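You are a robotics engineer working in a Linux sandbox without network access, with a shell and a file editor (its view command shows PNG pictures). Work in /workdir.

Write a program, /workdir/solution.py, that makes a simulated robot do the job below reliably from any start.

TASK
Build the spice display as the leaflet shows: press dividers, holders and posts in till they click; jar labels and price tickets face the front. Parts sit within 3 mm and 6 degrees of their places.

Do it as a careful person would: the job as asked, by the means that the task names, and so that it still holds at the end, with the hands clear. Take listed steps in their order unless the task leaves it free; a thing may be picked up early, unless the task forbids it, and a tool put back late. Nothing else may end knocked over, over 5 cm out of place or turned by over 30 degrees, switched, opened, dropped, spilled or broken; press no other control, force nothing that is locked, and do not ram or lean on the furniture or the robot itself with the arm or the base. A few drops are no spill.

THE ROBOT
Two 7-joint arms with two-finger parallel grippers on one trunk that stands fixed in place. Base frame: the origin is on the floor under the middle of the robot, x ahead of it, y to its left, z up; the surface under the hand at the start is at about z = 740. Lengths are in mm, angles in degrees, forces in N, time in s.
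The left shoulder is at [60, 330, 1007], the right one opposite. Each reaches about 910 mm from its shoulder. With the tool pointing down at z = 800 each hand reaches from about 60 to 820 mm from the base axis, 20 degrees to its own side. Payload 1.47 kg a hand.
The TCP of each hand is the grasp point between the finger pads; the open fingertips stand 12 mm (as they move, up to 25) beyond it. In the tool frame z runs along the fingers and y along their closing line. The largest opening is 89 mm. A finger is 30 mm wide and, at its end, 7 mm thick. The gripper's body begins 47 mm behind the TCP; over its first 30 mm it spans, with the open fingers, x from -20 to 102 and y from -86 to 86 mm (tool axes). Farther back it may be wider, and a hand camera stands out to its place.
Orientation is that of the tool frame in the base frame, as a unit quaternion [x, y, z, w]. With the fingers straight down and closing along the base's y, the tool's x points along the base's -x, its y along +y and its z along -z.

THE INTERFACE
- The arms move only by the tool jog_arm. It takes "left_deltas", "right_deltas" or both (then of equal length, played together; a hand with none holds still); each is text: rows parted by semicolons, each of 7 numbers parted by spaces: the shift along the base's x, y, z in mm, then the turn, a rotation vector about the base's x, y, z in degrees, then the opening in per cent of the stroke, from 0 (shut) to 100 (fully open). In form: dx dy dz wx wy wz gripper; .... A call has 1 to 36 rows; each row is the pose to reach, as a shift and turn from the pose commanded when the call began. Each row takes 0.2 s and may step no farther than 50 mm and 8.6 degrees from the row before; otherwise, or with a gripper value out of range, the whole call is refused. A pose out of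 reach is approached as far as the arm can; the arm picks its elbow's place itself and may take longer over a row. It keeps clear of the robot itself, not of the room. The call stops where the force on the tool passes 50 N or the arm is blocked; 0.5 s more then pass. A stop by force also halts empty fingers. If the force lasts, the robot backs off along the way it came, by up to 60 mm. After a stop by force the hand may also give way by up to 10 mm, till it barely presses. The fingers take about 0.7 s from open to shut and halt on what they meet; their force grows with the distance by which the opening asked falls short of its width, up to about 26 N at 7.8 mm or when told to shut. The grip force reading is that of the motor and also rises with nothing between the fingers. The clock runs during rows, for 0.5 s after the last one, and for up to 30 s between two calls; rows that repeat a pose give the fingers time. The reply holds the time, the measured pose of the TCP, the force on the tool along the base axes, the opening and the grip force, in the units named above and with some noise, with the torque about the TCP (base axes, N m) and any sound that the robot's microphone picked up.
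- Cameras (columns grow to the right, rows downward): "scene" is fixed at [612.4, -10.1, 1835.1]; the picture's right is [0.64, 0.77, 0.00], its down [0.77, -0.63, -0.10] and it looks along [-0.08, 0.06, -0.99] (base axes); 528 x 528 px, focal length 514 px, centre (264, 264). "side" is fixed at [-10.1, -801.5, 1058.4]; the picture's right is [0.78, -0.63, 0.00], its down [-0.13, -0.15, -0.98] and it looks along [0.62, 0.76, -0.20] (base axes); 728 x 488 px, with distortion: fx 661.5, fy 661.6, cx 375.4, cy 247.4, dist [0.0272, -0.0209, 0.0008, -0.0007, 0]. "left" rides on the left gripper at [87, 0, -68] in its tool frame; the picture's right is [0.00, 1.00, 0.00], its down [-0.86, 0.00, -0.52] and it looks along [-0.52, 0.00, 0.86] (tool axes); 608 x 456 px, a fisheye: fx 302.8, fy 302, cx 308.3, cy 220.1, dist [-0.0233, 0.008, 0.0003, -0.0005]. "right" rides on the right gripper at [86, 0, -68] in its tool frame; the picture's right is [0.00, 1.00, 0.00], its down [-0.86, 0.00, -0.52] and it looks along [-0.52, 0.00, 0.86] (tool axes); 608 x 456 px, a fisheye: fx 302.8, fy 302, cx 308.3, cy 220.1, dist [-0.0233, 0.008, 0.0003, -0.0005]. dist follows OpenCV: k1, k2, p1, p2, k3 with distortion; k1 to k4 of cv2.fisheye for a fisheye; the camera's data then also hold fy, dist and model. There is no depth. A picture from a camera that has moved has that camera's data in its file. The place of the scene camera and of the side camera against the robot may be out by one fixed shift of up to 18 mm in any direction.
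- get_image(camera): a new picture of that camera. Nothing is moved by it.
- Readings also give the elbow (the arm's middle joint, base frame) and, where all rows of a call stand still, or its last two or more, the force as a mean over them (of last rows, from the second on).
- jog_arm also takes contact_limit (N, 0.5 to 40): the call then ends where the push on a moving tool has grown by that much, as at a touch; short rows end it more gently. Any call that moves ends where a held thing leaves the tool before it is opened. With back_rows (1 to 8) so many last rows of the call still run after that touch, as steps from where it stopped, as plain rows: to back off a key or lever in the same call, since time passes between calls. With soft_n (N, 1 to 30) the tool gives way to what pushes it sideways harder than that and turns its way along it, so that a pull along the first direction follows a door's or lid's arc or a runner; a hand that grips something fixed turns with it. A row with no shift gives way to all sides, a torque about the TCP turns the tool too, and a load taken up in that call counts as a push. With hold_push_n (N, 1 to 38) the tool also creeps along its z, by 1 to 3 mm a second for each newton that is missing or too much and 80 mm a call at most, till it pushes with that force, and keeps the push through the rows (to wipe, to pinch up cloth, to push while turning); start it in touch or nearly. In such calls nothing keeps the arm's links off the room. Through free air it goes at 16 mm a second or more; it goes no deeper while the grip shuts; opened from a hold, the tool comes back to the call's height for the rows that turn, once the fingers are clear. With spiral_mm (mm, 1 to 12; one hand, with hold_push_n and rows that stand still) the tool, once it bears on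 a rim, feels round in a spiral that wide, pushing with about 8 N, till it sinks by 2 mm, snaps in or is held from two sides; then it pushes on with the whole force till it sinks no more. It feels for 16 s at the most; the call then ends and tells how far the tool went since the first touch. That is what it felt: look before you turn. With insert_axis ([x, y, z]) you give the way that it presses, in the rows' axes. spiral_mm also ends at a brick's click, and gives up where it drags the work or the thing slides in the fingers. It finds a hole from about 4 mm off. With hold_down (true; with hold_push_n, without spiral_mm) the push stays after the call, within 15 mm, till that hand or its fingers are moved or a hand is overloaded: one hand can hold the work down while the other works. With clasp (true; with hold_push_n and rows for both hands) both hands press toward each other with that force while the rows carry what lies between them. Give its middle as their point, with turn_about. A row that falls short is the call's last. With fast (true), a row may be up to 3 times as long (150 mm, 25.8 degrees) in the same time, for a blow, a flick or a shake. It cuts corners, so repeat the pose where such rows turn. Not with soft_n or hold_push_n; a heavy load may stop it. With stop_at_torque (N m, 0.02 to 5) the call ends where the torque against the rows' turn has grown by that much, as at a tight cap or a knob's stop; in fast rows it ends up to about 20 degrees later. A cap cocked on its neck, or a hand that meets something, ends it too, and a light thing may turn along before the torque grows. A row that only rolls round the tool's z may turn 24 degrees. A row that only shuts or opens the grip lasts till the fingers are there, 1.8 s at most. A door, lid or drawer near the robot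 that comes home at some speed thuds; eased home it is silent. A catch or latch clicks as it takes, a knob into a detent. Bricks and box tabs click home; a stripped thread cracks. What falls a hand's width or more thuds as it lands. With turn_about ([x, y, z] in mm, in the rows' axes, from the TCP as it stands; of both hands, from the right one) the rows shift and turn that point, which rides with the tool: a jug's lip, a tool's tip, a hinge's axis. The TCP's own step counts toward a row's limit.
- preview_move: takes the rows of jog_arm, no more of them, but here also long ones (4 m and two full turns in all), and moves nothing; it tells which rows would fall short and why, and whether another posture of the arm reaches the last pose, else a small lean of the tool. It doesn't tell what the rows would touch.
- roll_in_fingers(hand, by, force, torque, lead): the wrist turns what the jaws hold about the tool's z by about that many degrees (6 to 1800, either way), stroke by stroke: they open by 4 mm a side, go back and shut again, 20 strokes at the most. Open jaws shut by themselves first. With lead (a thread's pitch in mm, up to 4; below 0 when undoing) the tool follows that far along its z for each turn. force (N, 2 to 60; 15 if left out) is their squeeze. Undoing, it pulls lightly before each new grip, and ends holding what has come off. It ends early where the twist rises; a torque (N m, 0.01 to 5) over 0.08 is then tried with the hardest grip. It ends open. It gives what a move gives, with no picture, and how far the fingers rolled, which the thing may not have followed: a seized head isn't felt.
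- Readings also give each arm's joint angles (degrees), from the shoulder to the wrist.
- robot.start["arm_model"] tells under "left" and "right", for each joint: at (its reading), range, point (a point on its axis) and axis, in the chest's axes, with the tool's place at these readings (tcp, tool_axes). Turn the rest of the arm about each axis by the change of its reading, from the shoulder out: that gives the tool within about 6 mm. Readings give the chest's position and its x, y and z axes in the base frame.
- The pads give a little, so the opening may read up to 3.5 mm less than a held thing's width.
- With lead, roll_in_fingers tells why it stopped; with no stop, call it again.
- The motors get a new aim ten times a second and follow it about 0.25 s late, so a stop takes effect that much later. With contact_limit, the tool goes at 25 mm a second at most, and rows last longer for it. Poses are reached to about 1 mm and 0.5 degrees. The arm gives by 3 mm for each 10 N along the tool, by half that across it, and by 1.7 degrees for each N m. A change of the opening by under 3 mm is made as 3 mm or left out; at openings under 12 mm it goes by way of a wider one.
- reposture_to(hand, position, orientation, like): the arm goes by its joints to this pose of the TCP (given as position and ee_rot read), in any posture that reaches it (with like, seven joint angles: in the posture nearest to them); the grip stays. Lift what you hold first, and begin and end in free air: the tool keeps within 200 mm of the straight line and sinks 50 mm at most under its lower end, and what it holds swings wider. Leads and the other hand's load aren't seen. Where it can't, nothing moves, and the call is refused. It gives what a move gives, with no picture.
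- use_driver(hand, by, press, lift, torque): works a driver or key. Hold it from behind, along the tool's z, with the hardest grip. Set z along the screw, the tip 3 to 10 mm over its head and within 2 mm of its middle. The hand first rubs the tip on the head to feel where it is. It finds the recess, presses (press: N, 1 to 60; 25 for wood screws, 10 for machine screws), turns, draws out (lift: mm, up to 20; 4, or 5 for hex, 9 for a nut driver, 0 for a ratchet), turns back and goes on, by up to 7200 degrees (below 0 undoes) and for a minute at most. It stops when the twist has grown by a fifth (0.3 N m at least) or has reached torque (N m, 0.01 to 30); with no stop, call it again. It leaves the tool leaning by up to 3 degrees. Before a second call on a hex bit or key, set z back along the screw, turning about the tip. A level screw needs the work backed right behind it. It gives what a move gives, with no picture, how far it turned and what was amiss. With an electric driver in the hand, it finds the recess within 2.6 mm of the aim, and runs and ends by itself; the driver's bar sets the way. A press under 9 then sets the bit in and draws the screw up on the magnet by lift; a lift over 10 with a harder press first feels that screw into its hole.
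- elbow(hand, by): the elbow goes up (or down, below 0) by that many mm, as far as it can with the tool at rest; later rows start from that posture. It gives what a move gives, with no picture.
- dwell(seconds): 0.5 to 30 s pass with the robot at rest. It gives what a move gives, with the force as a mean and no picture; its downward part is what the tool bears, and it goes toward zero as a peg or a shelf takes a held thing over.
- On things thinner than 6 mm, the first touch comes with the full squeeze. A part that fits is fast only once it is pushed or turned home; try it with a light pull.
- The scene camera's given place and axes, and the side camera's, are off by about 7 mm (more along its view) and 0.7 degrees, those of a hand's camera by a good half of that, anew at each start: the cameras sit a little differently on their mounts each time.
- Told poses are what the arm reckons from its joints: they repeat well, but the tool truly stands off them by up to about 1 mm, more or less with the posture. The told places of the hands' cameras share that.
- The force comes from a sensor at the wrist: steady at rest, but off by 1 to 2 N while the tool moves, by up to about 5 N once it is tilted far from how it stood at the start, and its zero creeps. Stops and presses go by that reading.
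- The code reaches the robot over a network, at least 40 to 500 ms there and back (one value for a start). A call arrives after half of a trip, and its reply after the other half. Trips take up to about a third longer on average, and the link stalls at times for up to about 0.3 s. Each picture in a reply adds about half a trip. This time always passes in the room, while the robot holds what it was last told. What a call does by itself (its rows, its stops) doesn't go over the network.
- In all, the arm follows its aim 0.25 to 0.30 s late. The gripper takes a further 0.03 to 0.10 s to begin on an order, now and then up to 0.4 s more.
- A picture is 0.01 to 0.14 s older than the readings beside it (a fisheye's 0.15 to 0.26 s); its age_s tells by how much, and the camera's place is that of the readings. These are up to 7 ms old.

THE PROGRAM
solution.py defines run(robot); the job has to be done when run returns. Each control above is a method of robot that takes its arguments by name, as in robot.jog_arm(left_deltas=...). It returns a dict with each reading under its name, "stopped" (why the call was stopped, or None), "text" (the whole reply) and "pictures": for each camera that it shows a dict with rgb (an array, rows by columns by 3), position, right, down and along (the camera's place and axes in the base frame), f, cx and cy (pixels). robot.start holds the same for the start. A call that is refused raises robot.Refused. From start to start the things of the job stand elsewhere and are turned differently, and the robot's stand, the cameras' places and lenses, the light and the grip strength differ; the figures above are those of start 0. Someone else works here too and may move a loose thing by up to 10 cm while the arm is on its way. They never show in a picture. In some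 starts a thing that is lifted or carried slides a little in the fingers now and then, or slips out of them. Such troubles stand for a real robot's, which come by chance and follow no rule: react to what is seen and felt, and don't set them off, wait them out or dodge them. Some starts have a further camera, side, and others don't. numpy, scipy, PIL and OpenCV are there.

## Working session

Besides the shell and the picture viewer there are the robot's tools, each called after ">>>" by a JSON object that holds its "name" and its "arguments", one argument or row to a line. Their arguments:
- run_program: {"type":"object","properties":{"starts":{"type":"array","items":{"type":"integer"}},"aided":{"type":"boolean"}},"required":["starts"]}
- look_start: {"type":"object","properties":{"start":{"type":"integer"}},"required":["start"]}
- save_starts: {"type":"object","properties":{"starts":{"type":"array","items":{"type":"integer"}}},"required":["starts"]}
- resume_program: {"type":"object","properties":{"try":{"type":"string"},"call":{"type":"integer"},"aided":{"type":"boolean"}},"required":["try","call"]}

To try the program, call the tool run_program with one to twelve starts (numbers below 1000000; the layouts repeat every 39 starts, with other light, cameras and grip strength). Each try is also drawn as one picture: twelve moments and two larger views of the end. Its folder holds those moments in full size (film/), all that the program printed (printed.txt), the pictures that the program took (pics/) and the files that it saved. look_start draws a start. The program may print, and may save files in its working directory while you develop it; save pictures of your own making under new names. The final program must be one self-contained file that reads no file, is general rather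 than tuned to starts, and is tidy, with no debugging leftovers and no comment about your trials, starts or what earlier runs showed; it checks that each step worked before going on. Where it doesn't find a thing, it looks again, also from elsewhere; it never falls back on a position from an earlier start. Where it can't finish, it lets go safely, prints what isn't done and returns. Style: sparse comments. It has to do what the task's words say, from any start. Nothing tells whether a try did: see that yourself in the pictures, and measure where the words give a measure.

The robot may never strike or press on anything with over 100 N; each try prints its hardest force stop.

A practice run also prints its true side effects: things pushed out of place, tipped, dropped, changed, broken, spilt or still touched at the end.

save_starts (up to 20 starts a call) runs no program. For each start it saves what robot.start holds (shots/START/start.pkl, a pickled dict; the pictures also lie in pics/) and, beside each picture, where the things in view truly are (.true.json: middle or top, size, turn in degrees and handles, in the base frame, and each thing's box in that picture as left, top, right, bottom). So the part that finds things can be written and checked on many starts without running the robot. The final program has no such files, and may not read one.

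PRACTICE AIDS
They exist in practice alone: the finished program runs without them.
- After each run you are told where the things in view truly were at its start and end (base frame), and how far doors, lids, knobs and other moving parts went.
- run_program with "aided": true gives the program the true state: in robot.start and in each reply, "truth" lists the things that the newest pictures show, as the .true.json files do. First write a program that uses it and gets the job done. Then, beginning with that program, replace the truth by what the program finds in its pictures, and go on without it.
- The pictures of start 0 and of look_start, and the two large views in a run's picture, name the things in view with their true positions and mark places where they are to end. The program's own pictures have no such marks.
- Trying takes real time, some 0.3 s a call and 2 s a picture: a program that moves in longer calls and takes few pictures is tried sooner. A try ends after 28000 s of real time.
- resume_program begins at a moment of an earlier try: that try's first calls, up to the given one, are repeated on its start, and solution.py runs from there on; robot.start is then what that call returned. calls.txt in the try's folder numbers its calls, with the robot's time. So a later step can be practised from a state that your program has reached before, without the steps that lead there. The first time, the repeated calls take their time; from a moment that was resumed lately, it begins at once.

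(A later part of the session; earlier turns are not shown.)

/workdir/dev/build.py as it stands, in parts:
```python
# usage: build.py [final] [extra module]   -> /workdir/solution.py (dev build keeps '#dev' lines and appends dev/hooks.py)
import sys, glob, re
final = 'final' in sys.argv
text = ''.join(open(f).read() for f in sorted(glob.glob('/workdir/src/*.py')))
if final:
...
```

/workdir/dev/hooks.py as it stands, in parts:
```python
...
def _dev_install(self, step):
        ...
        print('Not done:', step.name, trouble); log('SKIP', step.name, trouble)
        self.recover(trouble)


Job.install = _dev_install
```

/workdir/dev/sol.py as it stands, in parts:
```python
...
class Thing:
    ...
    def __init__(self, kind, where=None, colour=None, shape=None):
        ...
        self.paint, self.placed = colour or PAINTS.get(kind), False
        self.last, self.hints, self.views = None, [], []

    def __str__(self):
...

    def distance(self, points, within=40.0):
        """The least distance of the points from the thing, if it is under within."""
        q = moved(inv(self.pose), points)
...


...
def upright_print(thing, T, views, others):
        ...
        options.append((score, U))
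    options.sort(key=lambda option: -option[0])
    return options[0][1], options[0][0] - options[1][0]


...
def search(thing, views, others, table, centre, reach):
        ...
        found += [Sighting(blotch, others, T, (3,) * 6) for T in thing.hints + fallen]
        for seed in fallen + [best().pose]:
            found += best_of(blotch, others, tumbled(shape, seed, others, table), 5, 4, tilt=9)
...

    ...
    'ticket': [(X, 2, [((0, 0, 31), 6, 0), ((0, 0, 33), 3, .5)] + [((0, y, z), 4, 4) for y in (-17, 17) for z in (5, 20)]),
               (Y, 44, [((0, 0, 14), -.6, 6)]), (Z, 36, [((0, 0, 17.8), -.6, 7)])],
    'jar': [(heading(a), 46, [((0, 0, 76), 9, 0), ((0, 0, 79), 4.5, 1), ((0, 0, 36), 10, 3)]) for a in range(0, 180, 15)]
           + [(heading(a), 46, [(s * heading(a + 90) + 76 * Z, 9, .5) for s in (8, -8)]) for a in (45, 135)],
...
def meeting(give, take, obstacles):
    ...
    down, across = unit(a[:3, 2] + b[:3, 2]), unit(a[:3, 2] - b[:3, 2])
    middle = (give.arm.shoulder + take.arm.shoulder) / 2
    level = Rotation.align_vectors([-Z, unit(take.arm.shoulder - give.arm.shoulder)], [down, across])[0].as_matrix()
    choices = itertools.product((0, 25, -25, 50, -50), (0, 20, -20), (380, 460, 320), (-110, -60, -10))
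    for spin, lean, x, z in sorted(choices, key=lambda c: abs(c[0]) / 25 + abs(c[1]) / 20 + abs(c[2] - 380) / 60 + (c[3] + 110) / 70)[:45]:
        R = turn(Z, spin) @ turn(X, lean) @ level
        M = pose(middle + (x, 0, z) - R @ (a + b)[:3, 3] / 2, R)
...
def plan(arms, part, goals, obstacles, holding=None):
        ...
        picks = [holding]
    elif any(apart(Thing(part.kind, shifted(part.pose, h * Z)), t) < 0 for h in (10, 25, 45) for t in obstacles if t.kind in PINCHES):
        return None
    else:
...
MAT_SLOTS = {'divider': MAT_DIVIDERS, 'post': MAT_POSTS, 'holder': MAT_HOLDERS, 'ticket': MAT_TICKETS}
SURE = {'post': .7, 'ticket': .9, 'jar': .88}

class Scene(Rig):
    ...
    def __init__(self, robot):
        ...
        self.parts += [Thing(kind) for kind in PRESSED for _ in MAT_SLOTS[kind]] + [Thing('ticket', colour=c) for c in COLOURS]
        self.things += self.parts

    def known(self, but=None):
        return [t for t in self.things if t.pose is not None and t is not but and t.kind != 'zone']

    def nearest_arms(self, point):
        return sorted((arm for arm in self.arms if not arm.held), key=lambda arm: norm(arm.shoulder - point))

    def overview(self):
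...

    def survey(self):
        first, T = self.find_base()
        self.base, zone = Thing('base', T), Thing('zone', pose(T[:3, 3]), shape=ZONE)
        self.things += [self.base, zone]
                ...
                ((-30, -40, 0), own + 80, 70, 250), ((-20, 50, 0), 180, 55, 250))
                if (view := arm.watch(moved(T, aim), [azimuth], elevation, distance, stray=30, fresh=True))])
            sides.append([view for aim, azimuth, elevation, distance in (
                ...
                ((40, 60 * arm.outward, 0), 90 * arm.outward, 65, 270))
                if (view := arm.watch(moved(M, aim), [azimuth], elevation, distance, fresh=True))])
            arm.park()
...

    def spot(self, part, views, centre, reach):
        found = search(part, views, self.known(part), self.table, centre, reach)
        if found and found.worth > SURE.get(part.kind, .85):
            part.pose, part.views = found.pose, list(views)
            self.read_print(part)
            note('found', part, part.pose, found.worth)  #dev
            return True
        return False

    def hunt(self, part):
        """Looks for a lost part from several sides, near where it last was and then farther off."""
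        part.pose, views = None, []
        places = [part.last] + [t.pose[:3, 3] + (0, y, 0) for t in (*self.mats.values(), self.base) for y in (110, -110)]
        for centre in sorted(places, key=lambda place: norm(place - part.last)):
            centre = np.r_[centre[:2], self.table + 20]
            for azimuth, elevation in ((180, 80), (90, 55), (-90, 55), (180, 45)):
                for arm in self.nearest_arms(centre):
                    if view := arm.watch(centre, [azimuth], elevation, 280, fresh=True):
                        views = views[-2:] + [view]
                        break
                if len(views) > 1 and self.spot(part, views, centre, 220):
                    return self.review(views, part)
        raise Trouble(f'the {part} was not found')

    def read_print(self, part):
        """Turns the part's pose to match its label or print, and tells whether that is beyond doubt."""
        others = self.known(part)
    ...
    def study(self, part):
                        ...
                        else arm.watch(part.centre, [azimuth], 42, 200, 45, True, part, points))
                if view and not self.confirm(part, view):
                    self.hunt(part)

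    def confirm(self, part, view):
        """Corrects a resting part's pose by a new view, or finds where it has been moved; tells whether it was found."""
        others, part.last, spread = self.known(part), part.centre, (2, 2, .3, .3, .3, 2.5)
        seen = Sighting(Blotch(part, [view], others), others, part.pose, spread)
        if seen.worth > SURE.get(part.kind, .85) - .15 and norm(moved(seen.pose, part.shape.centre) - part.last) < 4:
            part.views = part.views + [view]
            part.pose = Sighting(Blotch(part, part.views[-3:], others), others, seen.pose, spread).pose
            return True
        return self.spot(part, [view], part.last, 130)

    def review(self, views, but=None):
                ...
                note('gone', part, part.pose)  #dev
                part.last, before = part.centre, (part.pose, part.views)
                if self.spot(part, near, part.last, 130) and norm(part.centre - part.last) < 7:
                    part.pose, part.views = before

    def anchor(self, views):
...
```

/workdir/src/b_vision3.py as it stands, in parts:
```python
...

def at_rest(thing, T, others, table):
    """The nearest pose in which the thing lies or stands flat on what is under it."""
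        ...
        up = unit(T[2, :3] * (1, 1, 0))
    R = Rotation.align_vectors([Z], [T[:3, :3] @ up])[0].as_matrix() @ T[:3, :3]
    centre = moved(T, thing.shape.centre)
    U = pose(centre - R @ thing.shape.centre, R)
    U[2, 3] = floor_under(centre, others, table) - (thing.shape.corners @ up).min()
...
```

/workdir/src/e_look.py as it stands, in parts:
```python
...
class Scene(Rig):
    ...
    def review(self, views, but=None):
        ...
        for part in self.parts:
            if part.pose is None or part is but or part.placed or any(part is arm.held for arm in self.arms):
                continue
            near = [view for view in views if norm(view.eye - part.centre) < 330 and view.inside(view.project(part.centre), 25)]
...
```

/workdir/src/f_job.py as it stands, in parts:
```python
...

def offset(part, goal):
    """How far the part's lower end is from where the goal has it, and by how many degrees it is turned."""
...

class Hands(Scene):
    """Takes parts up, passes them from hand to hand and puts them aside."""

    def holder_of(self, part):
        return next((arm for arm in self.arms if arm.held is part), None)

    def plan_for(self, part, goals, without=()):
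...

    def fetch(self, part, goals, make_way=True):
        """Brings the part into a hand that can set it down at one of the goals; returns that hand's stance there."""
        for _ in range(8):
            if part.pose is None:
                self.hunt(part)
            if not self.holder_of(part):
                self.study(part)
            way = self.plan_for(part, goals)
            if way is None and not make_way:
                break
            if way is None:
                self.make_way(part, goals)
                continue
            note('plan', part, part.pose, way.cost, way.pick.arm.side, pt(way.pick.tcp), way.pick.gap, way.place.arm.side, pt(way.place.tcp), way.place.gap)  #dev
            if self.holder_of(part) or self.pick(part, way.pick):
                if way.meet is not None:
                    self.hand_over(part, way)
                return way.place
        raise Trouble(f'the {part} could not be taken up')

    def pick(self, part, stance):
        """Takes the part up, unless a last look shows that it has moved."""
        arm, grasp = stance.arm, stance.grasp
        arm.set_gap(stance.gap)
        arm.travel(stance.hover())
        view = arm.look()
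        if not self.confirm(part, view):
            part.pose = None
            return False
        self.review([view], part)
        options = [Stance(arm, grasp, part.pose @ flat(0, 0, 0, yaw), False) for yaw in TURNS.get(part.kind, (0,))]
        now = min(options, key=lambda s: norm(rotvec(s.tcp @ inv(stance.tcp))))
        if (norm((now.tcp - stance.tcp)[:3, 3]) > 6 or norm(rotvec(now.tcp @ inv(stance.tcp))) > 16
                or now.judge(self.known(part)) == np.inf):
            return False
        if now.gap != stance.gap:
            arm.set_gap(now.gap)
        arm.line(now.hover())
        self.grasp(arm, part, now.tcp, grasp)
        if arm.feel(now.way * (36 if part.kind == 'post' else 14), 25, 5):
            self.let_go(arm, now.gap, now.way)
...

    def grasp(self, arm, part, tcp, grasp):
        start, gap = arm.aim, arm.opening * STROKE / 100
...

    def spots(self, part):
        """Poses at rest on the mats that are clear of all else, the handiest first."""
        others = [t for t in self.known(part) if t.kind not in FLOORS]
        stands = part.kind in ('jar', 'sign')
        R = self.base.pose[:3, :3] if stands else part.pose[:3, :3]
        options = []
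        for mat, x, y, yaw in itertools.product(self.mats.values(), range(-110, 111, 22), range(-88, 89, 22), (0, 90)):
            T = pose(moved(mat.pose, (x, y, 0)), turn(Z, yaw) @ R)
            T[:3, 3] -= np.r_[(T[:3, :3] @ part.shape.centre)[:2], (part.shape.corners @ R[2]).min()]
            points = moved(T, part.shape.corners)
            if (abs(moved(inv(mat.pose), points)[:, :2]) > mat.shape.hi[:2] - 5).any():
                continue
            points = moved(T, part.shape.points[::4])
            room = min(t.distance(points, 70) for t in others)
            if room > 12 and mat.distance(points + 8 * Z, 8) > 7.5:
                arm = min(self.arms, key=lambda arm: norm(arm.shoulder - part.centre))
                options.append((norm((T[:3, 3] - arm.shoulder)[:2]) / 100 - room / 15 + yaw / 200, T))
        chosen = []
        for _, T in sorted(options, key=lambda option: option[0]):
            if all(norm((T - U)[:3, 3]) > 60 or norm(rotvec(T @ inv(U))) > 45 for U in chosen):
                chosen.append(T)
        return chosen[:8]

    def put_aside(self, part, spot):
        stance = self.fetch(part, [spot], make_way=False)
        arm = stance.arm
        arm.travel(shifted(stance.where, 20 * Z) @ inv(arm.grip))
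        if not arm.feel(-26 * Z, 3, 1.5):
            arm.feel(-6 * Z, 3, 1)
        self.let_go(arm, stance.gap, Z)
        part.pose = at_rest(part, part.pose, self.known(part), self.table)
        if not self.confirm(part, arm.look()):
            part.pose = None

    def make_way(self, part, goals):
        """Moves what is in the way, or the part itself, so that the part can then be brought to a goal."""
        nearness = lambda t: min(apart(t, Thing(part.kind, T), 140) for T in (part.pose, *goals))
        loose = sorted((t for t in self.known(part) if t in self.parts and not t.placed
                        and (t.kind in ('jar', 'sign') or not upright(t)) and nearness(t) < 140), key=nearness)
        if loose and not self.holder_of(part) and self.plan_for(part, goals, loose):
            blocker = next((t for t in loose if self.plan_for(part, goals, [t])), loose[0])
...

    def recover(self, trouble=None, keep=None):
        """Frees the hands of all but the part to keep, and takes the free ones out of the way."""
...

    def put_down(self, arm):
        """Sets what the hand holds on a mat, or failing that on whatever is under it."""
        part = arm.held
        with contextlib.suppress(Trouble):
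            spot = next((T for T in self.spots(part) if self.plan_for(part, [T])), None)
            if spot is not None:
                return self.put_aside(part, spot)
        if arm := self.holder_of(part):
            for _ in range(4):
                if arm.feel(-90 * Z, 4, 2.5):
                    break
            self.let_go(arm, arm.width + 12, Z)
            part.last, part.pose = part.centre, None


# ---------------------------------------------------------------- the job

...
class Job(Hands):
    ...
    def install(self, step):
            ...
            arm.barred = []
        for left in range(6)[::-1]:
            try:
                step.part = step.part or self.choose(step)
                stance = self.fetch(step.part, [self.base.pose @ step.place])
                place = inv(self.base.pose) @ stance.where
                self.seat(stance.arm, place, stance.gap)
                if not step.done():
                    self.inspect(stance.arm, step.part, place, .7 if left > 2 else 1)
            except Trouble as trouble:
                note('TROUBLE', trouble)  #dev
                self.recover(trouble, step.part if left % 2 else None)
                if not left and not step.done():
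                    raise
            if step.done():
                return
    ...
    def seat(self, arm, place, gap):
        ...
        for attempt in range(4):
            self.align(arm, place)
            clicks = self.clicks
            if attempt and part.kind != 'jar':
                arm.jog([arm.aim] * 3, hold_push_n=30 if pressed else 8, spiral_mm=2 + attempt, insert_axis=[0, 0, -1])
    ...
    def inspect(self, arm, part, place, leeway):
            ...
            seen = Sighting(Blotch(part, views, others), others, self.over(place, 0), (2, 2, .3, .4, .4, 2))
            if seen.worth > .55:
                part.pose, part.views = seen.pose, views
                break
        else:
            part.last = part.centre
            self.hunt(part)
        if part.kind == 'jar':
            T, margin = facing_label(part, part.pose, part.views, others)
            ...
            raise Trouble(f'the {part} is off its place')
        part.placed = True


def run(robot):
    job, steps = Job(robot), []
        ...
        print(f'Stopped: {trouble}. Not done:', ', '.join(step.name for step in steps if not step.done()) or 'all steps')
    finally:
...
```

```bash
cd /workdir; cp -r src /tmp/src_ctx8_start; cat /tmp/ed.py; cat > /tmp/p1.py <<'EOF'
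import sys; sys.path.insert(0,'/tmp')
from ed import sub
A,V3,D,E,F=['/workdir/src/'+n+'.py' for n in ('a_shapes','b_vision3','d_plan','e_look','f_job')]
sub(A,"""        self.last, self.hints, self.views = None, [], []
""","""        self.last = self.origin = self.goal = None
        self.hints, self.views = [], []
""")
sub(A,"""    def distance(self, points, within=40.0):
        \"\"\"The least distance of the points from the thing""","""    def lose(self):
        \"\"\"Keeps of the pose only hints where to look: where it came from, where it was to go, and where it last was.\"\"\"
        self.hints = [T for T in (self.origin, self.goal, self.pose) if T is not None]
        self.last, self.pose, self.placed = self.centre, None, False

    def distance(self, points, within=40.0):
        \"\"\"The least distance of the points from the thing""")
sub(V3,"""    options.sort(key=lambda option: -option[0])
    return options[0][1], options[0][0] - options[1][0]
""","""    (best, U), (second, _) = sorted(options, key=lambda option: -option[0])[:2]
    return U if best > options[0][0] + 1 else T, best - second
""")
sub(V3,"""        for seed in fallen + [best().pose]:""","""        for seed in fallen + [best().pose]:""")
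# plan
sub(D,"""    middle = (give.arm.shoulder + take.arm.shoulder) / 2
""","""    middle = give.arm.rig.base.pose[:3, 3] * (1, 0, 1)
""")
sub(D,"""    choices = itertools.product((0, 25, -25, 50, -50), (0, 20, -20), (380, 460, 320), (-110, -60, -10))
    for spin, lean, x, z in sorted(choices, key=lambda c: abs(c[0]) / 25 + abs(c[1]) / 20 + abs(c[2] - 380) / 60 + (c[3] + 110) / 70)[:45]:
""","""    choices = itertools.product((0, 25, -25, 50, -50), (0, 20, -20), (-105, -50, 10), (90, 140, 190, 240))
    for spin, lean, x, z in sorted(choices, key=lambda c: abs(c[0]) / 25 + abs(c[1]) / 20 + c[2] / 60 + c[3] / 70)[:60]:
""")
sub(D,"""    elif any(apart(Thing(part.kind, shifted(part.pose, h * Z)), t) < 0 for h in (10, 25, 45) for t in obstacles if t.kind in PINCHES):
""","""    elif any(apart(Thing(part.kind, shifted(part.pose, h * Z)), t) < min(apart(part, t), 0) - 1
             for h in (10, 25, 45) for t in obstacles if t.kind in PINCHES and not t.placed):
""")
sub(D,"""               (Y, 44, [((0, 0, 14), -.6, 6)]), (Z, 36, [((0, 0, 17.8), -.6, 7)])],
""","""               (Y, 44, [((0, 0, z), -1, 6 + abs(z - 14) / 5) for z in (14, 8, 22, 28)]),
               (Z, 36, [((0, y, 17.8), -1, 7 + abs(y) / 5) for y in (0, 10, -10)])],
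""")
# look
sub(E,"""    def spot(self, part, views, centre, reach):
        found = search(part, views, self.known(part), self.table, centre, reach)
        if found and found.worth > SURE.get(part.kind, .85):
            part.pose, part.views = found.pose, list(views)
            self.read_print(part)
            note('found', part, part.pose, found.worth)  #dev
            return True
        return False
""","""    def spot(self, part, views, centre, reach):
        return self.accept(part, views, search(part, views, self.known(part), self.table, centre, reach))

    def accept(self, part, views, found, leeway=0.0):
        note('best', part, found and found.pose, found and found.worth, [view.id for view in views])  #dev
        if not found or found.worth < SURE[part.kind] - leeway:
            return False
        part.pose, part.views = found.pose, list(views)
        self.read_print(part)
        note('found', part, part.pose, found.worth)  #dev
        return True

    def surround(self, centre, distance, elevation=55):
        \"\"\"Views of a place from above and from three sides.\"\"\"
        views, twist = [], RNG.uniform(-20, 20)
        for azimuth, rise in ((180, 85), (130, elevation), (-130, elevation), (0, 65)):
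            looks = (arm.watch(centre, [azimuth + twist], rise, distance, fresh=True) for arm in self.nearest_arms(centre, azimuth))
            views += itertools.islice(filter(None, looks), 1)
        return self.anchor(views) if views and norm(centre - self.base.centre) < 170 else views
""")
sub(E,"""        part.pose, views = None, []
        places = [part.last] + [t.pose[:3, 3] + (0, y, 0) for t in (*self.mats.values(), self.base) for y in (110, -110)]
        for centre in sorted(places, key=lambda place: norm(place - part.last)):
            centre = np.r_[centre[:2], self.table + 20]
            for azimuth, elevation in ((180, 80), (90, 55), (-90, 55), (180, 45)):
                for arm in self.nearest_arms(centre):
                    if view := arm.watch(centre, [azimuth], elevation, 280, fresh=True):
                        views = views[-2:] + [view]
                        break
                if len(views) > 1 and self.spot(part, views, centre, 220):
                    return self.review(views, part)
        raise Trouble(f'the {part} was not found')
""","""        places = [part.last] + [t.pose[:3, 3] + (0, y, 0) for t in (*self.mats.values(), self.base) for y in (110, -110)]
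        for centre in sorted(places, key=lambda place: norm(place - part.last)):
            for distance, reach, leeway in ((270, 220, 0), (200, 50, .15)):
                centre = np.r_[centre[:2], self.table + 30]
                views = self.surround(centre, distance)
                found = len(views) > 1 and search(part, views, self.known(part), self.table, centre, reach)
                if self.accept(part, views, found, leeway):
                    return self.review(views, part)
                if not found or found.worth < SURE[part.kind] - .35:
                    break
                centre = moved(found.pose, part.shape.centre)
                part.hints = [found.pose] + part.hints[-3:]
        raise Trouble(f'the {part} was not found')
""")
sub(E,"SURE = {'post': .7, 'ticket': .9, 'jar': .88}","SURE = {'divider': .85, 'post': .7, 'holder': .85, 'ticket': .9, 'jar': .88, 'sign': .85}")
sub(E,"SURE.get(part.kind, .85) - .15","SURE[part.kind] - .15")
sub(E,"""    def nearest_arms(self, point):
        return sorted((arm for arm in self.arms if not arm.held), key=lambda arm: norm(arm.shoulder - point))
""","""    def nearest_arms(self, point, azimuth=180):
        \"\"\"The free arms, by their nearness to that side of the point.\"\"\"
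        return sorted((arm for arm in self.arms if not arm.held), key=lambda arm: norm(arm.shoulder - point - 120 * heading(azimuth)))
""")
sub(E,"""                if view and not self.confirm(part, view):
                    self.hunt(part)
""","""                if view and not self.confirm(part, view, i > 0):
                    self.hunt(part)
""")
sub(E,"""    def confirm(self, part, view):
        \"\"\"Corrects a resting part's pose by a new view, or finds where it has been moved; tells whether it was found.\"\"\"
        others, part.last, spread = self.known(part), part.centre, (2, 2, .3, .3, .3, 2.5)
        seen = Sighting(Blotch(part, [view], others), others, part.pose, spread)
        if seen.worth > SURE[part.kind] - .15 and norm(moved(seen.pose, part.shape.centre) - part.last) < 4:
            part.views = part.views + [view]
            part.pose = Sighting(Blotch(part, part.views[-3:], others), others, seen.pose, spread).pose
            return True
        return self.spot(part, [view], part.last, 130)
""","""    def confirm(self, part, view, lenient=False):
        \"\"\"Corrects a resting part's pose by a new view, or finds where it has been moved; failing that, the part is lost.

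        With lenient it is enough that the view does not speak against the pose.
        \"\"\"
        others, spread = self.known(part), (2, 2, .3, .3, .3, 2.5)
        blotch = Blotch(part, [view], others)
        seen = Sighting(blotch, others, part.pose, spread)
        if seen.worth > SURE[part.kind] - .15 and norm(moved(seen.pose, part.shape.centre) - part.centre) < 4:
            part.views = part.views + [view]
            part.pose = Sighting(Blotch(part, part.views[-4:], others), others, seen.pose, spread).pose
        elif not (lenient and blotch.share(part.pose) > -.1 or self.spot(part, [view], part.centre, 130)):
            part.lose()
        return part.pose is not None
""")
sub(E,"""                part.last, before = part.centre, (part.pose, part.views)
                if self.spot(part, near, part.last, 130) and norm(part.centre - part.last) < 7:
                    part.pose, part.views = before
""","""                part.last, before = part.centre, (part.pose, part.views)
                if self.spot(part, near, part.last, 130) and norm(part.centre - part.last) < 7:
                    part.pose, part.views = before
""")
sub(E,"""    def survey(self):
        first, T = self.find_base()
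""","""    def survey(self, twist):
        \"\"\"Finds everything, and how the hand cameras sit; twist turns the ring of views.\"\"\"
        self.things, self.mats, self.lanes = list(self.parts), {}, None
        for part in self.parts:
            part.pose = None
        first, T = self.find_base()
""")
sub(E,"arm.watch(moved(T, aim), [azimuth], elevation, distance, stray=30, fresh=True)","arm.watch(moved(T, aim), [azimuth + twist], elevation, distance, 30, True)")
sub(E,"arm.watch(moved(M, aim), [azimuth], elevation, distance, fresh=True)","arm.watch(moved(M, aim), [azimuth + twist], elevation, distance, fresh=True)")
sub(E,"""        self.things += self.parts

""","""
""")
EOF
python3 /tmp/p1.py
```

```text
def sub(path, old, new, n=1):
    path='/workdir/'+path; s=open(path).read(); assert s.count(old)==n, (path, old[:60], s.count(old)); open(path,'w').write(s.replace(old,new))Traceback (most recent call last):
  File "/tmp/p1.py", line 4, in <module>
    sub(A,"""        self.last, self.hints, self.views = None, [], []
    ~~~^^^^^^^^^^^^^^^^^^^^^^^^^^^^^^^^^^^^^^^^^^^^^^^^^^^^^^^^^^^^^^
    ""","""        self.last = self.origin = self.goal = None
    ^^^^^^^^^^^^^^^^^^^^^^^^^^^^^^^^^^^^^^^^^^^^^^^^^^^^^^^^^
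            self.hints, self.views = [], []
            ^^^^^^^^^^^^^^^^^^^^^^^^^^^^^^^
    """)
    ^^^^
  File "/tmp/ed.py", line 2, in sub
    path='/workdir/'+path; s=open(path).read(); assert s.count(old)==n, (path, old[:60], s.count(old)); open(path,'w').write(s.replace(old,new))
                             ~~~~^^^^^^
FileNotFoundError: [Errno 2] No such file or directory: '/workdir//workdir/src/a_shapes.py'
```

```bash
cd /workdir; sed -i "s#'/workdir/src/'#'src/'#" /tmp/p1.py; python3 /tmp/p1.py; grep -n "confirm\|part.last\|\.hunt(\|nearest_arms" src/*.py
```

```text
src/e_look.py:23:    def nearest_arms(self, point, azimuth=180):
src/e_look.py:106:            part.last, others = mat.pose[:3, 3], self.known()
src/e_look.py:114:                self.spot(part, mat.views, part.last, 320)
src/e_look.py:117:                self.hunt(part)
src/e_look.py:136:            looks = (arm.watch(centre, [azimuth + twist], rise, distance, fresh=True) for arm in self.nearest_arms(centre, azimuth))
src/e_look.py:142:        places = [part.last] + [t.pose[:3, 3] + (0, y, 0) for t in (*self.mats.values(), self.base) for y in (110, -110)]
src/e_look.py:143:        for centre in sorted(places, key=lambda place: norm(place - part.last)):
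src/e_look.py:177:            for arm in self.nearest_arms(part.centre)[:1]:
src/e_look.py:180:                if view and not self.confirm(part, view, i > 0):
src/e_look.py:181:                    self.hunt(part)
src/e_look.py:183:    def confirm(self, part, view, lenient=False):
src/e_look.py:206:                part.last, before = part.centre, (part.pose, part.views)
src/e_look.py:207:                if self.spot(part, near, part.last, 130) and norm(part.centre - part.last) < 7:
src/f_job.py:34:                self.hunt(part)
src/f_job.py:56:        if not self.confirm(part, view):
src/f_job.py:86:                part.last, part.pose = part.centre, None
src/f_job.py:166:        if not self.confirm(part, arm.look()):
src/f_job.py:200:            for arm, yaw in itertools.product(self.nearest_arms(top), range(0, 360, 45)):
src/f_job.py:210:                    part.last, part.pose = part.centre + shift, None
src/f_job.py:212:        part.last, part.pose = part.centre, None
src/f_job.py:220:                    part.last, part.pose, arm.held = part.centre, None, None
src/f_job.py:242:            part.last, part.pose = part.centre, None
src/f_job.py:368:            part.last = part.centre
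src/f_job.py:369:            self.hunt(part)
```

```bash
cd /workdir; cat dev/t_job.py; grep -l "^drag" runs/*/log.txt; grep -h "^drag" runs/*/log.txt | head
```

```text
# offline: the whole job on the kinematic robot with perfect sight
import sys; sys.path.insert(0,'/workdir/dev')
from t_plan import *
import sol, traceback
class V: id=0
def dry(s,verbose=False):
    job=world(s); fk=job.robot; rng=np.random.default_rng(s); out=[]; M=job.mats['parts mat']
    if s in (0,4,5,6,10,12,20,24,25,28,29,32,36):
        p=[p for p in job.parts if p.kind=='holder'][2]
        while True:
            T=M.pose@flat(rng.uniform(20,125),-rng.uniform(138,155),-6,90+rng.uniform(-45,45)+180*rng.integers(2))@pose(R=turn(Y,90)); p.pose=T@pose(-p.shape.centre)
            if min(apart(p,t) for t in job.known(p))>1: break
    obs=[]
    def look(self): return V()
    Arm.look=look
    def confirm(part,view): part.last=part.centre; return True
    job.confirm=confirm; job.study=lambda p:None; job.review=lambda *a:None; job.anchor=lambda v:v; job.measure=lambda *a:True
    def hunt(p): raise RuntimeError('hunt')
    job.hunt=hunt
    def inspect(arm,part,place,strict):
        job.observe(arm,part,place,.7*part.shape.hi[2]); part.placed=True
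    job.inspect=inspect
    def observe(arm,part,place,h,again=0):
        goal=job.base.pose@place; v=Job.observe(job,arm,part,place,h,again); e=moved(arm.other.pose,CAMERA)-moved(goal,(0,0,30))
        obs.append('!' if len(v)<2 else '%.0f/%.0f/%.0f'%(min(a:=angle(e*(1,1,0),arm.pose[:3,1]*(1,1,0)),180-a),90-angle(e,Z),norm(e)/10)); return v
    job.observe=observe
    def grasp(arm,part,tcp,g):
        fk.width[arm.side]=g.width-.3; Job.grasp(job,arm,part,tcp,g)
    job.grasp=grasp
    def let_go(arm,gap,way): fk.width[arm.side]=0; Job.let_go(job,arm,gap,way)
    job.let_go=let_go
    def feel(self,way,force,speed):
        if force>20 and way[2]<0: job.clicks+=1; way=way+30*Z
        if force==3: 
            self.jog([shifted(self.aim,-20*Z)]); return True
        return F(self,way,force,speed)
    Arm.feel=feel
    def jog(self,poses,**o):
        if 'spiral_mm' in o: job.clicks+=1; return J(self,[shifted(self.aim,-11*Z)])
        return J(self,poses,**o)
    Arm.jog=jog
    def drag(part,goals):
        c=part.centre; T=part.pose; Job.drag(job,part,goals); part.pose=shifted(T,part.last-c); obs.append('DRAG')
    job.drag=drag
    def aside(part,spot): obs.append('ASIDE-'+part.kind); Job.put_aside(job,part,spot)
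    job.put_aside=aside
    def rec(t,keep=None): obs.append('TROUBLE(%s)'%t); Job.recover(job,t,keep)
    job.recover=rec
    c0=time.process_time()
    for a in job.arms: a.park()
    for st in job.steps():
        t=fk.t; obs.clear()
        try: job.install(st)
        except Trouble as e: obs.append('FAILED')
        o=[x for i,x in enumerate(obs) if x not in obs[:i]]
        if verbose or any(x[0] in '!DATF' or int(x.split('/')[0])>46 and st.kind not in ROUND or int(x.split('/')[1])>55 for x in o): out.append('%s %.0fs %s;'%(st.name,fk.t-t,' '.join(o)))
    print(s,job.base.pose[:2,3].astype(int),'T%.0f cpu%.0f'%(fk.t,time.process_time()-c0),*out,flush=True)
F=Arm.feel; J=Arm.jog
if __name__=='__main__':
    DEV['on']=False; DEV['echo']='e' in sys.argv
    for s in sys.argv[1:]:
        if s.isdigit():
            try: dry(int(s),'v' in sys.argv)
            except Exception: print(s,traceback.format_exc()[-900:])
runs/012_start0/log.txt
runs/014_start25/log.txt
runs/015_start23/log.txt
drag holder [-15.56 -15.56   0.  ]
drag holder [-15.56 -15.56   0.  ]
drag green ticket [-31.82  31.82   0.  ]
```

```bash
cd /workdir; cat > /tmp/p2.py <<'EOF'
import sys; sys.path.insert(0,'/tmp')
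from ed import sub
F='src/f_job.py'; V3='src/b_vision3.py'
s=open('/workdir/'+F).read()
def between(a,b,new):
    s=open('/workdir/'+F).read(); i=s.index(a); j=s.index(b,i); open('/workdir/'+F,'w').write(s[:i]+new+s[j:])
sub(V3,"""    R = Rotation.align_vectors([Z], [T[:3, :3] @ up])[0].as_matrix() @ T[:3, :3]
    centre = moved(T, thing.shape.centre)
""","""    R, centre = levelled(T, up), moved(T, thing.shape.centre)
""")
sub(V3,"""def at_rest(thing, T""","""def levelled(T, up):
    \"\"\"The axes of T, turned by the least that makes that direction of its own point up.\"\"\"
    return Rotation.align_vectors([Z], [T[:3, :3] @ up])[0].as_matrix() @ T[:3, :3]


def at_rest(thing, T""")
sub(F,"""def offset(part, goal):""","""# The axes that may point up when a part is put aside.
STABLE = {'divider': (Y, -Y), 'post': (X,), 'holder': (X, -X), 'ticket': (X, -X), 'jar': (Z, X), 'sign': (Z, X, -X)}


def offset(part, goal):""")
sub(F,"""class Hands(Scene):""","""def entered(part):
    \"\"\"Whether a part that is to be pressed in has its pegs in the holes already.\"\"\"
    if part.kind not in PRESSED or part.goal is None:
        return False
    off = (part.pose - part.goal)[:3, 3]
    return upright(part) and norm(off[:2]) < 2.5 and off[2] < 4.5


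class Hands(Scene):""")
between("    def fetch(self","    def grasp(self",'''    def fetch(self, part, goals, make_way=True):
        """Brings the part into a hand that can set it down at one of the goals; returns that hand's stance there."""
        for attempt in range(8):
            if part.pose is None:
                self.hunt(part)
            if not self.holder_of(part):
                self.study(part)
            way = self.plan_for(part, goals)
            if way is None and not make_way:
                break
            if way is None:
                self.make_way(part, goals)
                continue
            note('plan', part, part.pose, way.cost, way.pick.arm.side, pt(way.pick.tcp), way.pick.gap, way.place.arm.side, pt(way.place.tcp), way.place.gap)  #dev
            if self.holder_of(part) or self.pick(part, way.pick, attempt > 0):
                if way.meet is not None:
                    self.hand_over(part, way)
                return way.place
        raise Trouble(f'the {part} could not be taken up')

    def pick(self, part, stance, lenient):
        """Takes the part up, unless a last look shows that it has moved."""
        arm, grasp = stance.arm, stance.grasp
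        arm.set_gap(stance.gap)
        arm.travel(stance.hover())
        view = arm.look()
        if not self.confirm(part, view, lenient):
            return False
        self.review([view], part)
        options = [Stance(arm, grasp, part.pose @ flat(0, 0, 0, yaw), False) for yaw in TURNS.get(part.kind, (0,))]
        now = min(options, key=lambda s: norm(rotvec(s.tcp @ inv(stance.tcp))))
        if (norm((now.tcp - stance.tcp)[:3, 3]) > 6 or norm(rotvec(now.tcp @ inv(stance.tcp))) > 16
                or now.judge(self.known(part)) == np.inf):
            return False
        if now.gap != stance.gap:
            arm.set_gap(now.gap)
        arm.line(now.hover())
        part.origin = part.pose
        self.grasp(arm, part, now.tcp, grasp)
        if not entered(part) and arm.feel(now.way * (36 if part.kind == 'post' else 14), 25, 5):
            self.let_go(arm, now.gap, now.way)
            part.lose()
            raise Trouble(f'the {part} would not come up')
        return True

''')
sub(F,"""                part.last, part.pose = part.centre, None
            raise Trouble(missed)""","""                part.lose()
            raise Trouble(missed)""")
between("    def spots(self","    def recover(self",'''    def spots(self, part):
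        """Poses at rest on the mats, clear of all else: the handiest two for each way up and each heading."""
        others = [t for t in self.known(part) if t.kind not in FLOORS]
        shoulder = min((arm.shoulder for arm in self.arms), key=lambda point: norm(point - part.centre))
        for up, yaw in itertools.product(sorted(STABLE[part.kind], key=lambda up: -up @ (part.pose[2, :3] + 3 * Z)), (0, 90, -90, 180)):
            R, options = turn(Z, yaw) @ (self.base.pose[:3, :3] if up[2] else levelled(part.pose, up)), []
            for mat, x, y in itertools.product(self.mats.values(), range(-110, 111, 22), range(-88, 89, 22)):
                T = pose(moved(mat.pose, (x, y, 0)) - np.r_[(R @ part.shape.centre)[:2], (part.shape.corners @ R[2]).min()], R)
                points = moved(T, part.shape.points[::4])
                if (abs(moved(inv(mat.pose), points)[:, :2]) < mat.shape.hi[:2] - 7).all() and mat.distance(points + 8 * Z, 8) > 7.5:
                    if (room := self.room(points + 70 * Z, [], 70) and min(t.distance(points, 70) for t in others)) > 12:
                        options.append((norm((T[:3, 3] - shoulder)[:2]) / 100 - room / 15, T))
            poses = [T for _, T in sorted(options, key=lambda option: option[0])]
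            yield from poses[:1] + [T for T in poses if norm((T - poses[0])[:3, 3]) > 70][:1]

    def put_aside(self, part, spot):
        note('aside', part, spot)  #dev
        stance = self.fetch(part, [spot], make_way=False)
        arm = stance.arm
        arm.travel(shifted(stance.where, 20 * Z) @ inv(arm.grip))
        if not arm.feel(-26 * Z, 3, 1.5):
            arm.feel(-6 * Z, 3, 1)
        self.let_go(arm, stance.gap, Z)
        part.pose = at_rest(part, part.pose, self.known(part), self.table)
        self.confirm(part, arm.look())

    def make_way(self, part, goals):
        """Moves what is in the way, or the part itself, so that the part can then be brought to a goal."""
        nearness = lambda t: min(apart(t, Thing(part.kind, T), 140) for T in (part.pose, *goals))
        near = sorted((t for t in self.known(part) if t in self.parts and nearness(t) < 140), key=nearness)
        loose = [t for t in near if not t.placed and (t.kind in ('jar', 'sign') or not upright(t))]
        if self.clear(part, goals, loose):
            return
        for spot in self.spots(part):
            if self.plan_for(part, [spot]) and plan(self.arms, Thing(part.kind, spot), goals, self.known(part)):
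                return self.put_aside(part, spot)
        if not self.clear(part, goals, loose + [t for t in near if t.placed and t.kind not in PRESSED]):
            if self.holder_of(part):
                raise Trouble(f'there is no way to bring the {part} to its place')
            self.nudge(part, goals)

    def clear(self, part, goals, movable):
        """Puts one of the movable things aside, if without them the part could get to a goal; tells whether it did."""
        if not movable or self.holder_of(part) or not self.plan_for(part, goals, movable):
            return False
        rest = [t for t in self.known(part) if t not in movable]
        for blocker in sorted(movable, key=lambda t: not self.plan_for(part, goals, [t]))[:3]:
            for spot in itertools.islice(self.spots(blocker), 8):
                if self.plan_for(blocker, [spot]) and plan(self.arms, part, goals, rest + [Thing(blocker.kind, spot)]):
                    self.put_aside(blocker, spot)
                    return True
        return False

    def nudge(self, part, goals):
        """Slides a lying part out of a tight place with the shut fingertips, from on top or from behind."""
        others, corners = self.known(part), moved(part.pose, part.shape.corners)
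        there = lambda shift: Thing(part.kind, shifted(part.pose, shift))
        floor = lambda point: floor_under(point, others, self.table)
        least = [min(apart(part, t), .5) for t in others]
        shifts = [shift for length in (22, 45, 70) for shift in length * heading(np.arange(0, 360, 45))
                  if not upright(part) and (part.centre + shift)[0] > self.base.centre[0] - 170
                  and all(apart(there(shift * f + 2 * Z), t) >= room for f in (.3, .6, 1) for t, room in zip(others, least))]
        useful = (shift for shift in shifts if plan(self.arms, there(shift), goals, others))
        self.nudges += 1
        for shift in itertools.chain(useful, RNG.permutation(shifts)):
            behind = part.centre - unit(shift) * (((part.centre - corners) @ unit(shift)).max() + 18)
            pushes = [(np.r_[part.centre[:2], corners[:, 2].max()], shift), (np.r_[behind[:2], floor(behind)], shift + 7 * unit(shift))]
            pushes = pushes[1:] if part.kind == 'ticket' else pushes[::1 if self.nudges % 2 else -1]
            for (tip, way), arm, yaw in itertools.product(pushes, self.nearest_arms(part.centre), range(0, 360, 45)):
                T = pose(tip + fingertip(0) * Z, tool_axes(180 + yaw))
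                hands = [moved(shifted(T, way * f + 3 * Z), gripper(0).points) for f in (0, .5, 1)]
                if floor(tip + way) == floor(tip) and arm.posture(T) is not None and min(self.room(h, others, 3) for h in hands) > 1.5:
                    note('drag', part, tip, way)  #dev
                    arm.set_gap(0)
                    arm.travel(shifted(T, (corners[:, 2].max() - tip[2] + 20) * Z))
                    arm.feel((T - arm.aim)[:3, 3] - 6 * Z, 2.5, 1.5)
                    if way is shift:
                        arm.jog([shifted(arm.aim, way * f) for f in np.clip(np.linspace(-.3, 1, 20), 0, 1)], hold_push_n=4)
                    else:
                        arm.feel(way, 10, 3)
                    arm.line(shifted(arm.aim, 50 * Z))
                    part.pose = shifted(part.pose, shift)
                    return part.lose()
        part.lose()
        raise Trouble(f'there is no way to grip the {part}')

''')
sub(F,"(room := self.room(points + 70 * Z, [], 70) and min(t.distance(points, 70) for t in others))","(room := min(t.distance(points, 70) for t in others))")
sub(F,"""                    part.last, part.pose, arm.held = part.centre, None, None
""","""                    arm.held = None
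                    part.lose()
""")
between("    def put_down(self","# ---------------------------------------------------------------- the job",'''    def put_down(self, arm):
        """Sets what the hand holds on a mat, or failing that on whatever is under it."""
        part = arm.held
        with contextlib.suppress(Trouble):
            for spot in itertools.islice((T for T in self.spots(part) if self.plan_for(part, [T])), 1):
                self.put_aside(part, spot)
        if arm := self.holder_of(part):
            with contextlib.suppress(Slipped):
                any(arm.feel(-90 * Z, 4, 2.5) for _ in range(4))
            self.let_go(arm, arm.width + 12, Z)
        if part.pose is not None:
            part.lose()


''')
sub(F,"""        for left in range(6)[::-1]:
            try:
                step.part = step.part or self.choose(step)
                stance = self.fetch(step.part, [self.base.pose @ step.place])
""","""        for left in range(8)[::-1]:
            try:
                step.part = step.part or self.choose(step)
                step.part.goal = self.base.pose @ step.place
                stance = self.fetch(step.part, [step.part.goal])
""")
sub(F,""".7 if left > 2 else 1)
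            except Trouble as trouble:
                note('TROUBLE', trouble)  #dev
                self.recover(trouble, step.part if left % 2 else None)
                if not left and not step.done():
                    raise
""",""".7 if left > 4 else 1)
            except Trouble as trouble:
                note('TROUBLE', trouble)  #dev
                self.recover(trouble, step.part if left % 2 else None)
                if not left and not step.done():
                    raise
""")
sub(F,"""            self.align(arm, place)
            clicks = self.clicks
""","""            if attempt or not entered(part):
                self.align(arm, place)
            clicks = self.clicks
""")
sub(F,"""            if seen.worth > .55:
                part.pose, part.views = seen.pose, views
                break
        else:
            part.last = part.centre
            self.hunt(part)
""","""            if seen.worth > (.75 if part.kind == 'ticket' else .55):
                part.pose, part.views = seen.pose, views
                break
        else:
            part.lose()
            self.hunt(part)
""")
between("def run(robot):","    finally:",'''    def audit(self, parts):
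        """Looks from all round whether these parts, which stand loose, are still in their places."""
        views = self.surround(self.base.centre, 270, 40)
        for part in parts:
            others, kept = self.known(part), Thing(part.kind, part.pose)
            blotch = Blotch(part, views, others)
            seen = max((Sighting(blotch, others, part.pose, (s, s, .5, .5, .5, 2)) for s in (1.5, 6)), key=lambda s: s.worth)
            distance, degrees = offset(kept, seen.pose)
            note('checked', part, seen.worth, seen.length, distance, degrees, [view.id for view in views])  #dev
            if seen.length > 100 and (seen.worth < .5 or distance > 2.5):
                note('audit', part)  #dev
                part.lose()
            elif part.kind == 'ticket' and upright_print(part, part.pose, views, others)[0] is not part.pose:
                pass

    def build(self, steps):
        """Takes the steps in their order, and again those whose parts turn out to have been disturbed."""
        for _ in range(3 * len(steps)):
            step = next((step for step in steps if not step.done()), None)
            if step is None:
                return
            troubles = self.troubles
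            self.install(step)
            loose = [part for part in self.parts if part.placed and part.kind not in PRESSED]
            if loose and (self.troubles > troubles or step is steps[-1] or step is steps[11]):
                self.audit(loose)
        raise Trouble('the parts do not stay in their places')


def run(robot):
    job, steps = Job(robot), []
    try:
        for twist in (0, 15, -15):
            try:
                job.survey(twist)
                break
            except Trouble as trouble:
                note('TROUBLE', trouble)  #dev
                job.recover()
                if twist < 0:
                    raise
        steps = job.steps()
        job.build(steps)
        print('The display is built.')
    except Trouble as trouble:
        print(f'Stopped: {trouble}. Not done:', ', '.join(step.name for step in steps if not step.done()) or 'all steps')
''')
sub(F,"""        part.placed = True


    def audit""","""        part.placed = True

    def audit""")
EOF
python3 /tmp/p2.py; sed -n '/def inspect/,$p' src/f_job.py
```

```text
    def inspect(self, arm, part, place, leeway):
        """Checks by sight that a part that was set down is within that share of the allowed 3 mm and 6 degrees."""
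        for again in range(3):
            views, others = self.observe(arm, part, place, .7 * part.shape.hi[2], again), self.known(part)
            seen = Sighting(Blotch(part, views, others), others, self.over(place, 0), (2, 2, .3, .4, .4, 2))
            if seen.worth > (.75 if part.kind == 'ticket' else .55):
                part.pose, part.views = seen.pose, views
                break
        else:
            part.lose()
            self.hunt(part)
        if part.kind == 'jar':
            T, margin = facing_label(part, part.pose, part.views, others)
            part.pose = T if margin > CLEAR else part.pose @ flat(0, 0, 0, label_end(part.pose, part.views, others))
        else:
            leeway = 1.3
        distance, degrees = offset(part, self.over(place, 0))
        note('inspect', part, part.pose, distance, degrees, seen.worth, [view.id for view in views])  #dev
        if distance > 3 * leeway or degrees > 6 * leeway:
            raise Trouble(f'the {part} is off its place')
        part.placed = True

    def audit(self, parts):
        """Looks from all round whether these parts, which stand loose, are still in their places."""
        views = self.surround(self.base.centre, 270, 40)
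        for part in parts:
            others, kept = self.known(part), Thing(part.kind, part.pose)
            blotch = Blotch(part, views, others)
            seen = max((Sighting(blotch, others, part.pose, (s, s, .5, .5, .5, 2)) for s in (1.5, 6)), key=lambda s: s.worth)
            distance, degrees = offset(kept, seen.pose)
            note('checked', part, seen.worth, seen.length, distance, degrees, [view.id for view in views])  #dev
            if seen.length > 100 and (seen.worth < .5 or distance > 2.5):
                note('audit', part)  #dev
                part.lose()
            elif part.kind == 'ticket' and upright_print(part, part.pose, views, others)[0] is not part.pose:
                pass

    def build(self, steps):
        """Takes the steps in their order, and again those whose parts turn out to have been disturbed."""
        for _ in range(3 * len(steps)):
            step = next((step for step in steps if not step.done()), None)
            if step is None:
                return
            troubles = self.troubles
            self.install(step)
            loose = [part for part in self.parts if part.placed and part.kind not in PRESSED]
            if loose and (self.troubles > troubles or step is steps[-1] or step is steps[11]):
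                self.audit(loose)
        raise Trouble('the parts do not stay in their places')


def run(robot):
    job, steps = Job(robot), []
    try:
        for twist in (0, 15, -15):
            try:
                job.survey(twist)
                break
            except Trouble as trouble:
                note('TROUBLE', trouble)  #dev
                job.recover()
                if twist < 0:
                    raise
        steps = job.steps()
        job.build(steps)
        print('The display is built.')
    except Trouble as trouble:
        print(f'Stopped: {trouble}. Not done:', ', '.join(step.name for step in steps if not step.done()) or 'all steps')
    finally:
        DEV['until'] = 1e9  #dev
        job.recover()
        note('END', DEV['t'], DEV['calls'], time.process_time(), time.time() - DEV['wall'])  #dev
        job.overview()  #dev
```

```bash
cd /workdir; cat > /tmp/p3.py <<'EOF'
import sys; sys.path.insert(0,'/tmp')
from ed import sub
F='src/f_job.py'; E='src/e_look.py'
def between(a,b,new,F=F):
    s=open('/workdir/'+F).read(); i=s.index(a); j=s.index(b,i); open('/workdir/'+F,'w').write(s[:i]+new+s[j:])
between("    def audit(self","def run(robot)",'''    def audit(self, steps):
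        """Looks from all round whether the parts of these steps, which stand loose, are still in their places."""
        views = self.surround(self.base.centre, 270, 40)
        for step in steps:
            part, others = step.part, self.known(step.part)
            blotch = Blotch(part, views, others)
            seen = max((Sighting(blotch, others, part.pose, (s, s, .5, .5, .5, 2)) for s in (1.5, 6)), key=lambda s: s.worth)
            if seen.length < 100:
                continue
            part.pose, part.views = seen.pose, views
            if not self.read_print(part):
                part.pose = seen.pose
            distance, degrees = min(offset(part, self.over(step.place @ flat(0, 0, 0, yaw), 0)) for yaw in TURNS.get(part.kind, (0,)))
            note('checked', part, seen.worth, seen.length, distance, degrees, [view.id for view in views])  #dev
            if seen.worth < .5 or distance > 3.5 + (part.kind == 'jar') * degrees * 0 or degrees > 9:
                note('audit', part)  #dev
                part.lose()

    def build(self, steps):
        """Takes the steps in their order, and again those whose parts turn out to have been disturbed."""
        pending = lambda: [step for step in steps if not step.done()]
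        for _ in range(len(steps) + 12):
            step = pending()[0]
            self.install(step)
            if step.kind not in PRESSED and all(other.kind != step.kind for other in pending()):
                self.audit([step for step in steps if step.done() and step.kind not in PRESSED])
            if not pending():
                return
        raise Trouble('the parts do not stay in their places')


''')
sub(F," + (part.kind == 'jar') * degrees * 0","")
sub(F,'''puts them aside."""

''','''puts them aside."""

    nudges = 0

''')
sub(E,"""            if part.pose is None or part is but or part.placed or any(part is arm.held for arm in self.arms):
""","""            if part.pose is None or part is but or part.placed and part.kind in PRESSED or any(part is arm.held for arm in self.arms):
""")
sub(E,"""                    part.pose, part.views = before
""","""                    part.pose, part.views = before
                part.placed &= part.pose is before[0]
""")
EOF
python3 /tmp/p3.py; python3 dev/build.py; cat dev/t_plan.py | head -60
```

```text
2293 lines
# offline: plan all 19 steps on the true layouts
from layouts import *
def world(s):
    job=Job(Fake(s)); TT=layout(s); M=true_mats(TT)
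    B=flat(round((M[0].pose[0,3]+2)/50)*50+18,round((M[0].pose[1,3]-10)/50)*50+310,758)
    job.base=Thing('base',B); job.mats={m.kind:m for m in M}; job.things+=[job.base,*M,Thing('leaflet',B@flat(165,0,-18,8*(-1)**s))]; job.lanes=list(COLOURS)
    for t in TT:
        p=next(p for p in job.parts if (p.kind,p.colour)==(t.kind,t.colour) and p.pose is None)
        R=turn(Z,yaw_of(t.pose))
        if t.tilt>45: R=R@turn(Y,90)
        p.pose=pose(t.mid-R@p.shape.centre,R) if t.tilt>45 else t.pose
    P=[p for p in job.parts if p.kind=='post']
    for p,x in zip(P,MAT_POSTS): p.pose=M[0].pose@pose(x)
    for p in job.parts:
        if p.pose is None: p.pose=M[0].pose@pose(MAT_HOLDERS[2])
    return job
if __name__=='__main__':
  for s in map(int,sys.argv[1:]):
    job=world(s); out=[]; t0=time.time()
    for st in job.steps():
        kind=st.kind; goal=job.base.pose@st.place; part=job.choose(st); w=job.plan_for(part,[goal])
        out.append(kind[0]+('NONE' if w is None else '%.1f%s%.0f/%.0f'%(w.cost,w.pick.arm.side[0].upper()+(w.place.arm.side[0].upper() if w.meet is not None else ''),w.pick.tilt,w.place.tilt)))
        part.pose,part.placed=goal,True
    print(s,job.base.pose[:2,3].astype(int),' '.join(out),'%.0fs'%(time.time()-t0),flush=True)
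```

```bash
cd /workdir; python3 - <<'EOF'
import sys; sys.path.insert(0,'/tmp')
from ed import sub
sub('dev/hooks.py',"""        self.recover(trouble)
""","""        self.recover(trouble)
        step.done, step.kind = (lambda: True), 'divider'
""")
sub('dev/t_job.py',"def confirm(part,view): part.last=part.centre; return True","def confirm(part,view,l=0): return True")
sub('dev/t_job.py',"""        c=part.centre; T=part.pose; Job.drag(job,part,goals); part.pose=shifted(T,part.last-c); obs.append('DRAG')
    job.drag=drag""","""        Job.nudge(job,part,goals); part.pose=part.hints[-1]; obs.append('DRAG')
    job.nudge=drag""")
sub('dev/t_job.py',"""        if force==3: 
""","""        if force==2.5: return F(self,way+6*Z,force,speed)
        if force==3: 
""")
sub('dev/t_plan.py',"job.things+=[job.base","job.things+=job.parts+[job.base")
EOF
python3 dev/build.py; cd dev; (timeout 570 python3 t_job.py $(seq 0 2 38) > /tmp/tj0.txt 2>&1 & timeout 570 python3 t_job.py $(seq 1 2 38) > /tmp/tj1.txt 2>&1; wait); cut -c1-260 /tmp/tj0.txt /tmp/tj1.txt
```

```text
2294 lines
0 [568  10] T723 cpu42
2 [668 -40] T779 cpu70 holder 2 74s ASIDE-sign 15/28/29; front green jar 56s ASIDE-jar 35/38/33;
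4 [518  60] T771 cpu67 holder 3 67s ASIDE-sign 15/38/29;
6 [568 160] T763 cpu51
8 [518 110] T708 cpu40
10 [618  60] T763 cpu45 holder 3 102s ASIDE-sign 0/38/29;
12 [568 -40] T730 cpu43
14 [618  60] T733 cpu53
16 [568  10] T710 cpu49
18 [568 -40] T738 cpu66 holder 1 62s ASIDE-sign 15/38/29;
20 [568  10] T715 cpu38
1 [618  60] T733 cpu42
3 [618  60] T771 cpu44
5 [618  10] T740 cpu40
7 [568  60] T726 cpu69 holder 3 61s ASIDE-sign 0/28/24;
9 [618 160] T732 cpu61
11 [618 160] T702 cpu50
13 [618  60] T689 cpu41
15 [618  60] T707 cpu53
17 [568  10] T693 cpu44
19 [618  60] T705 cpu39
21 [568 110] T719 cpu39
```

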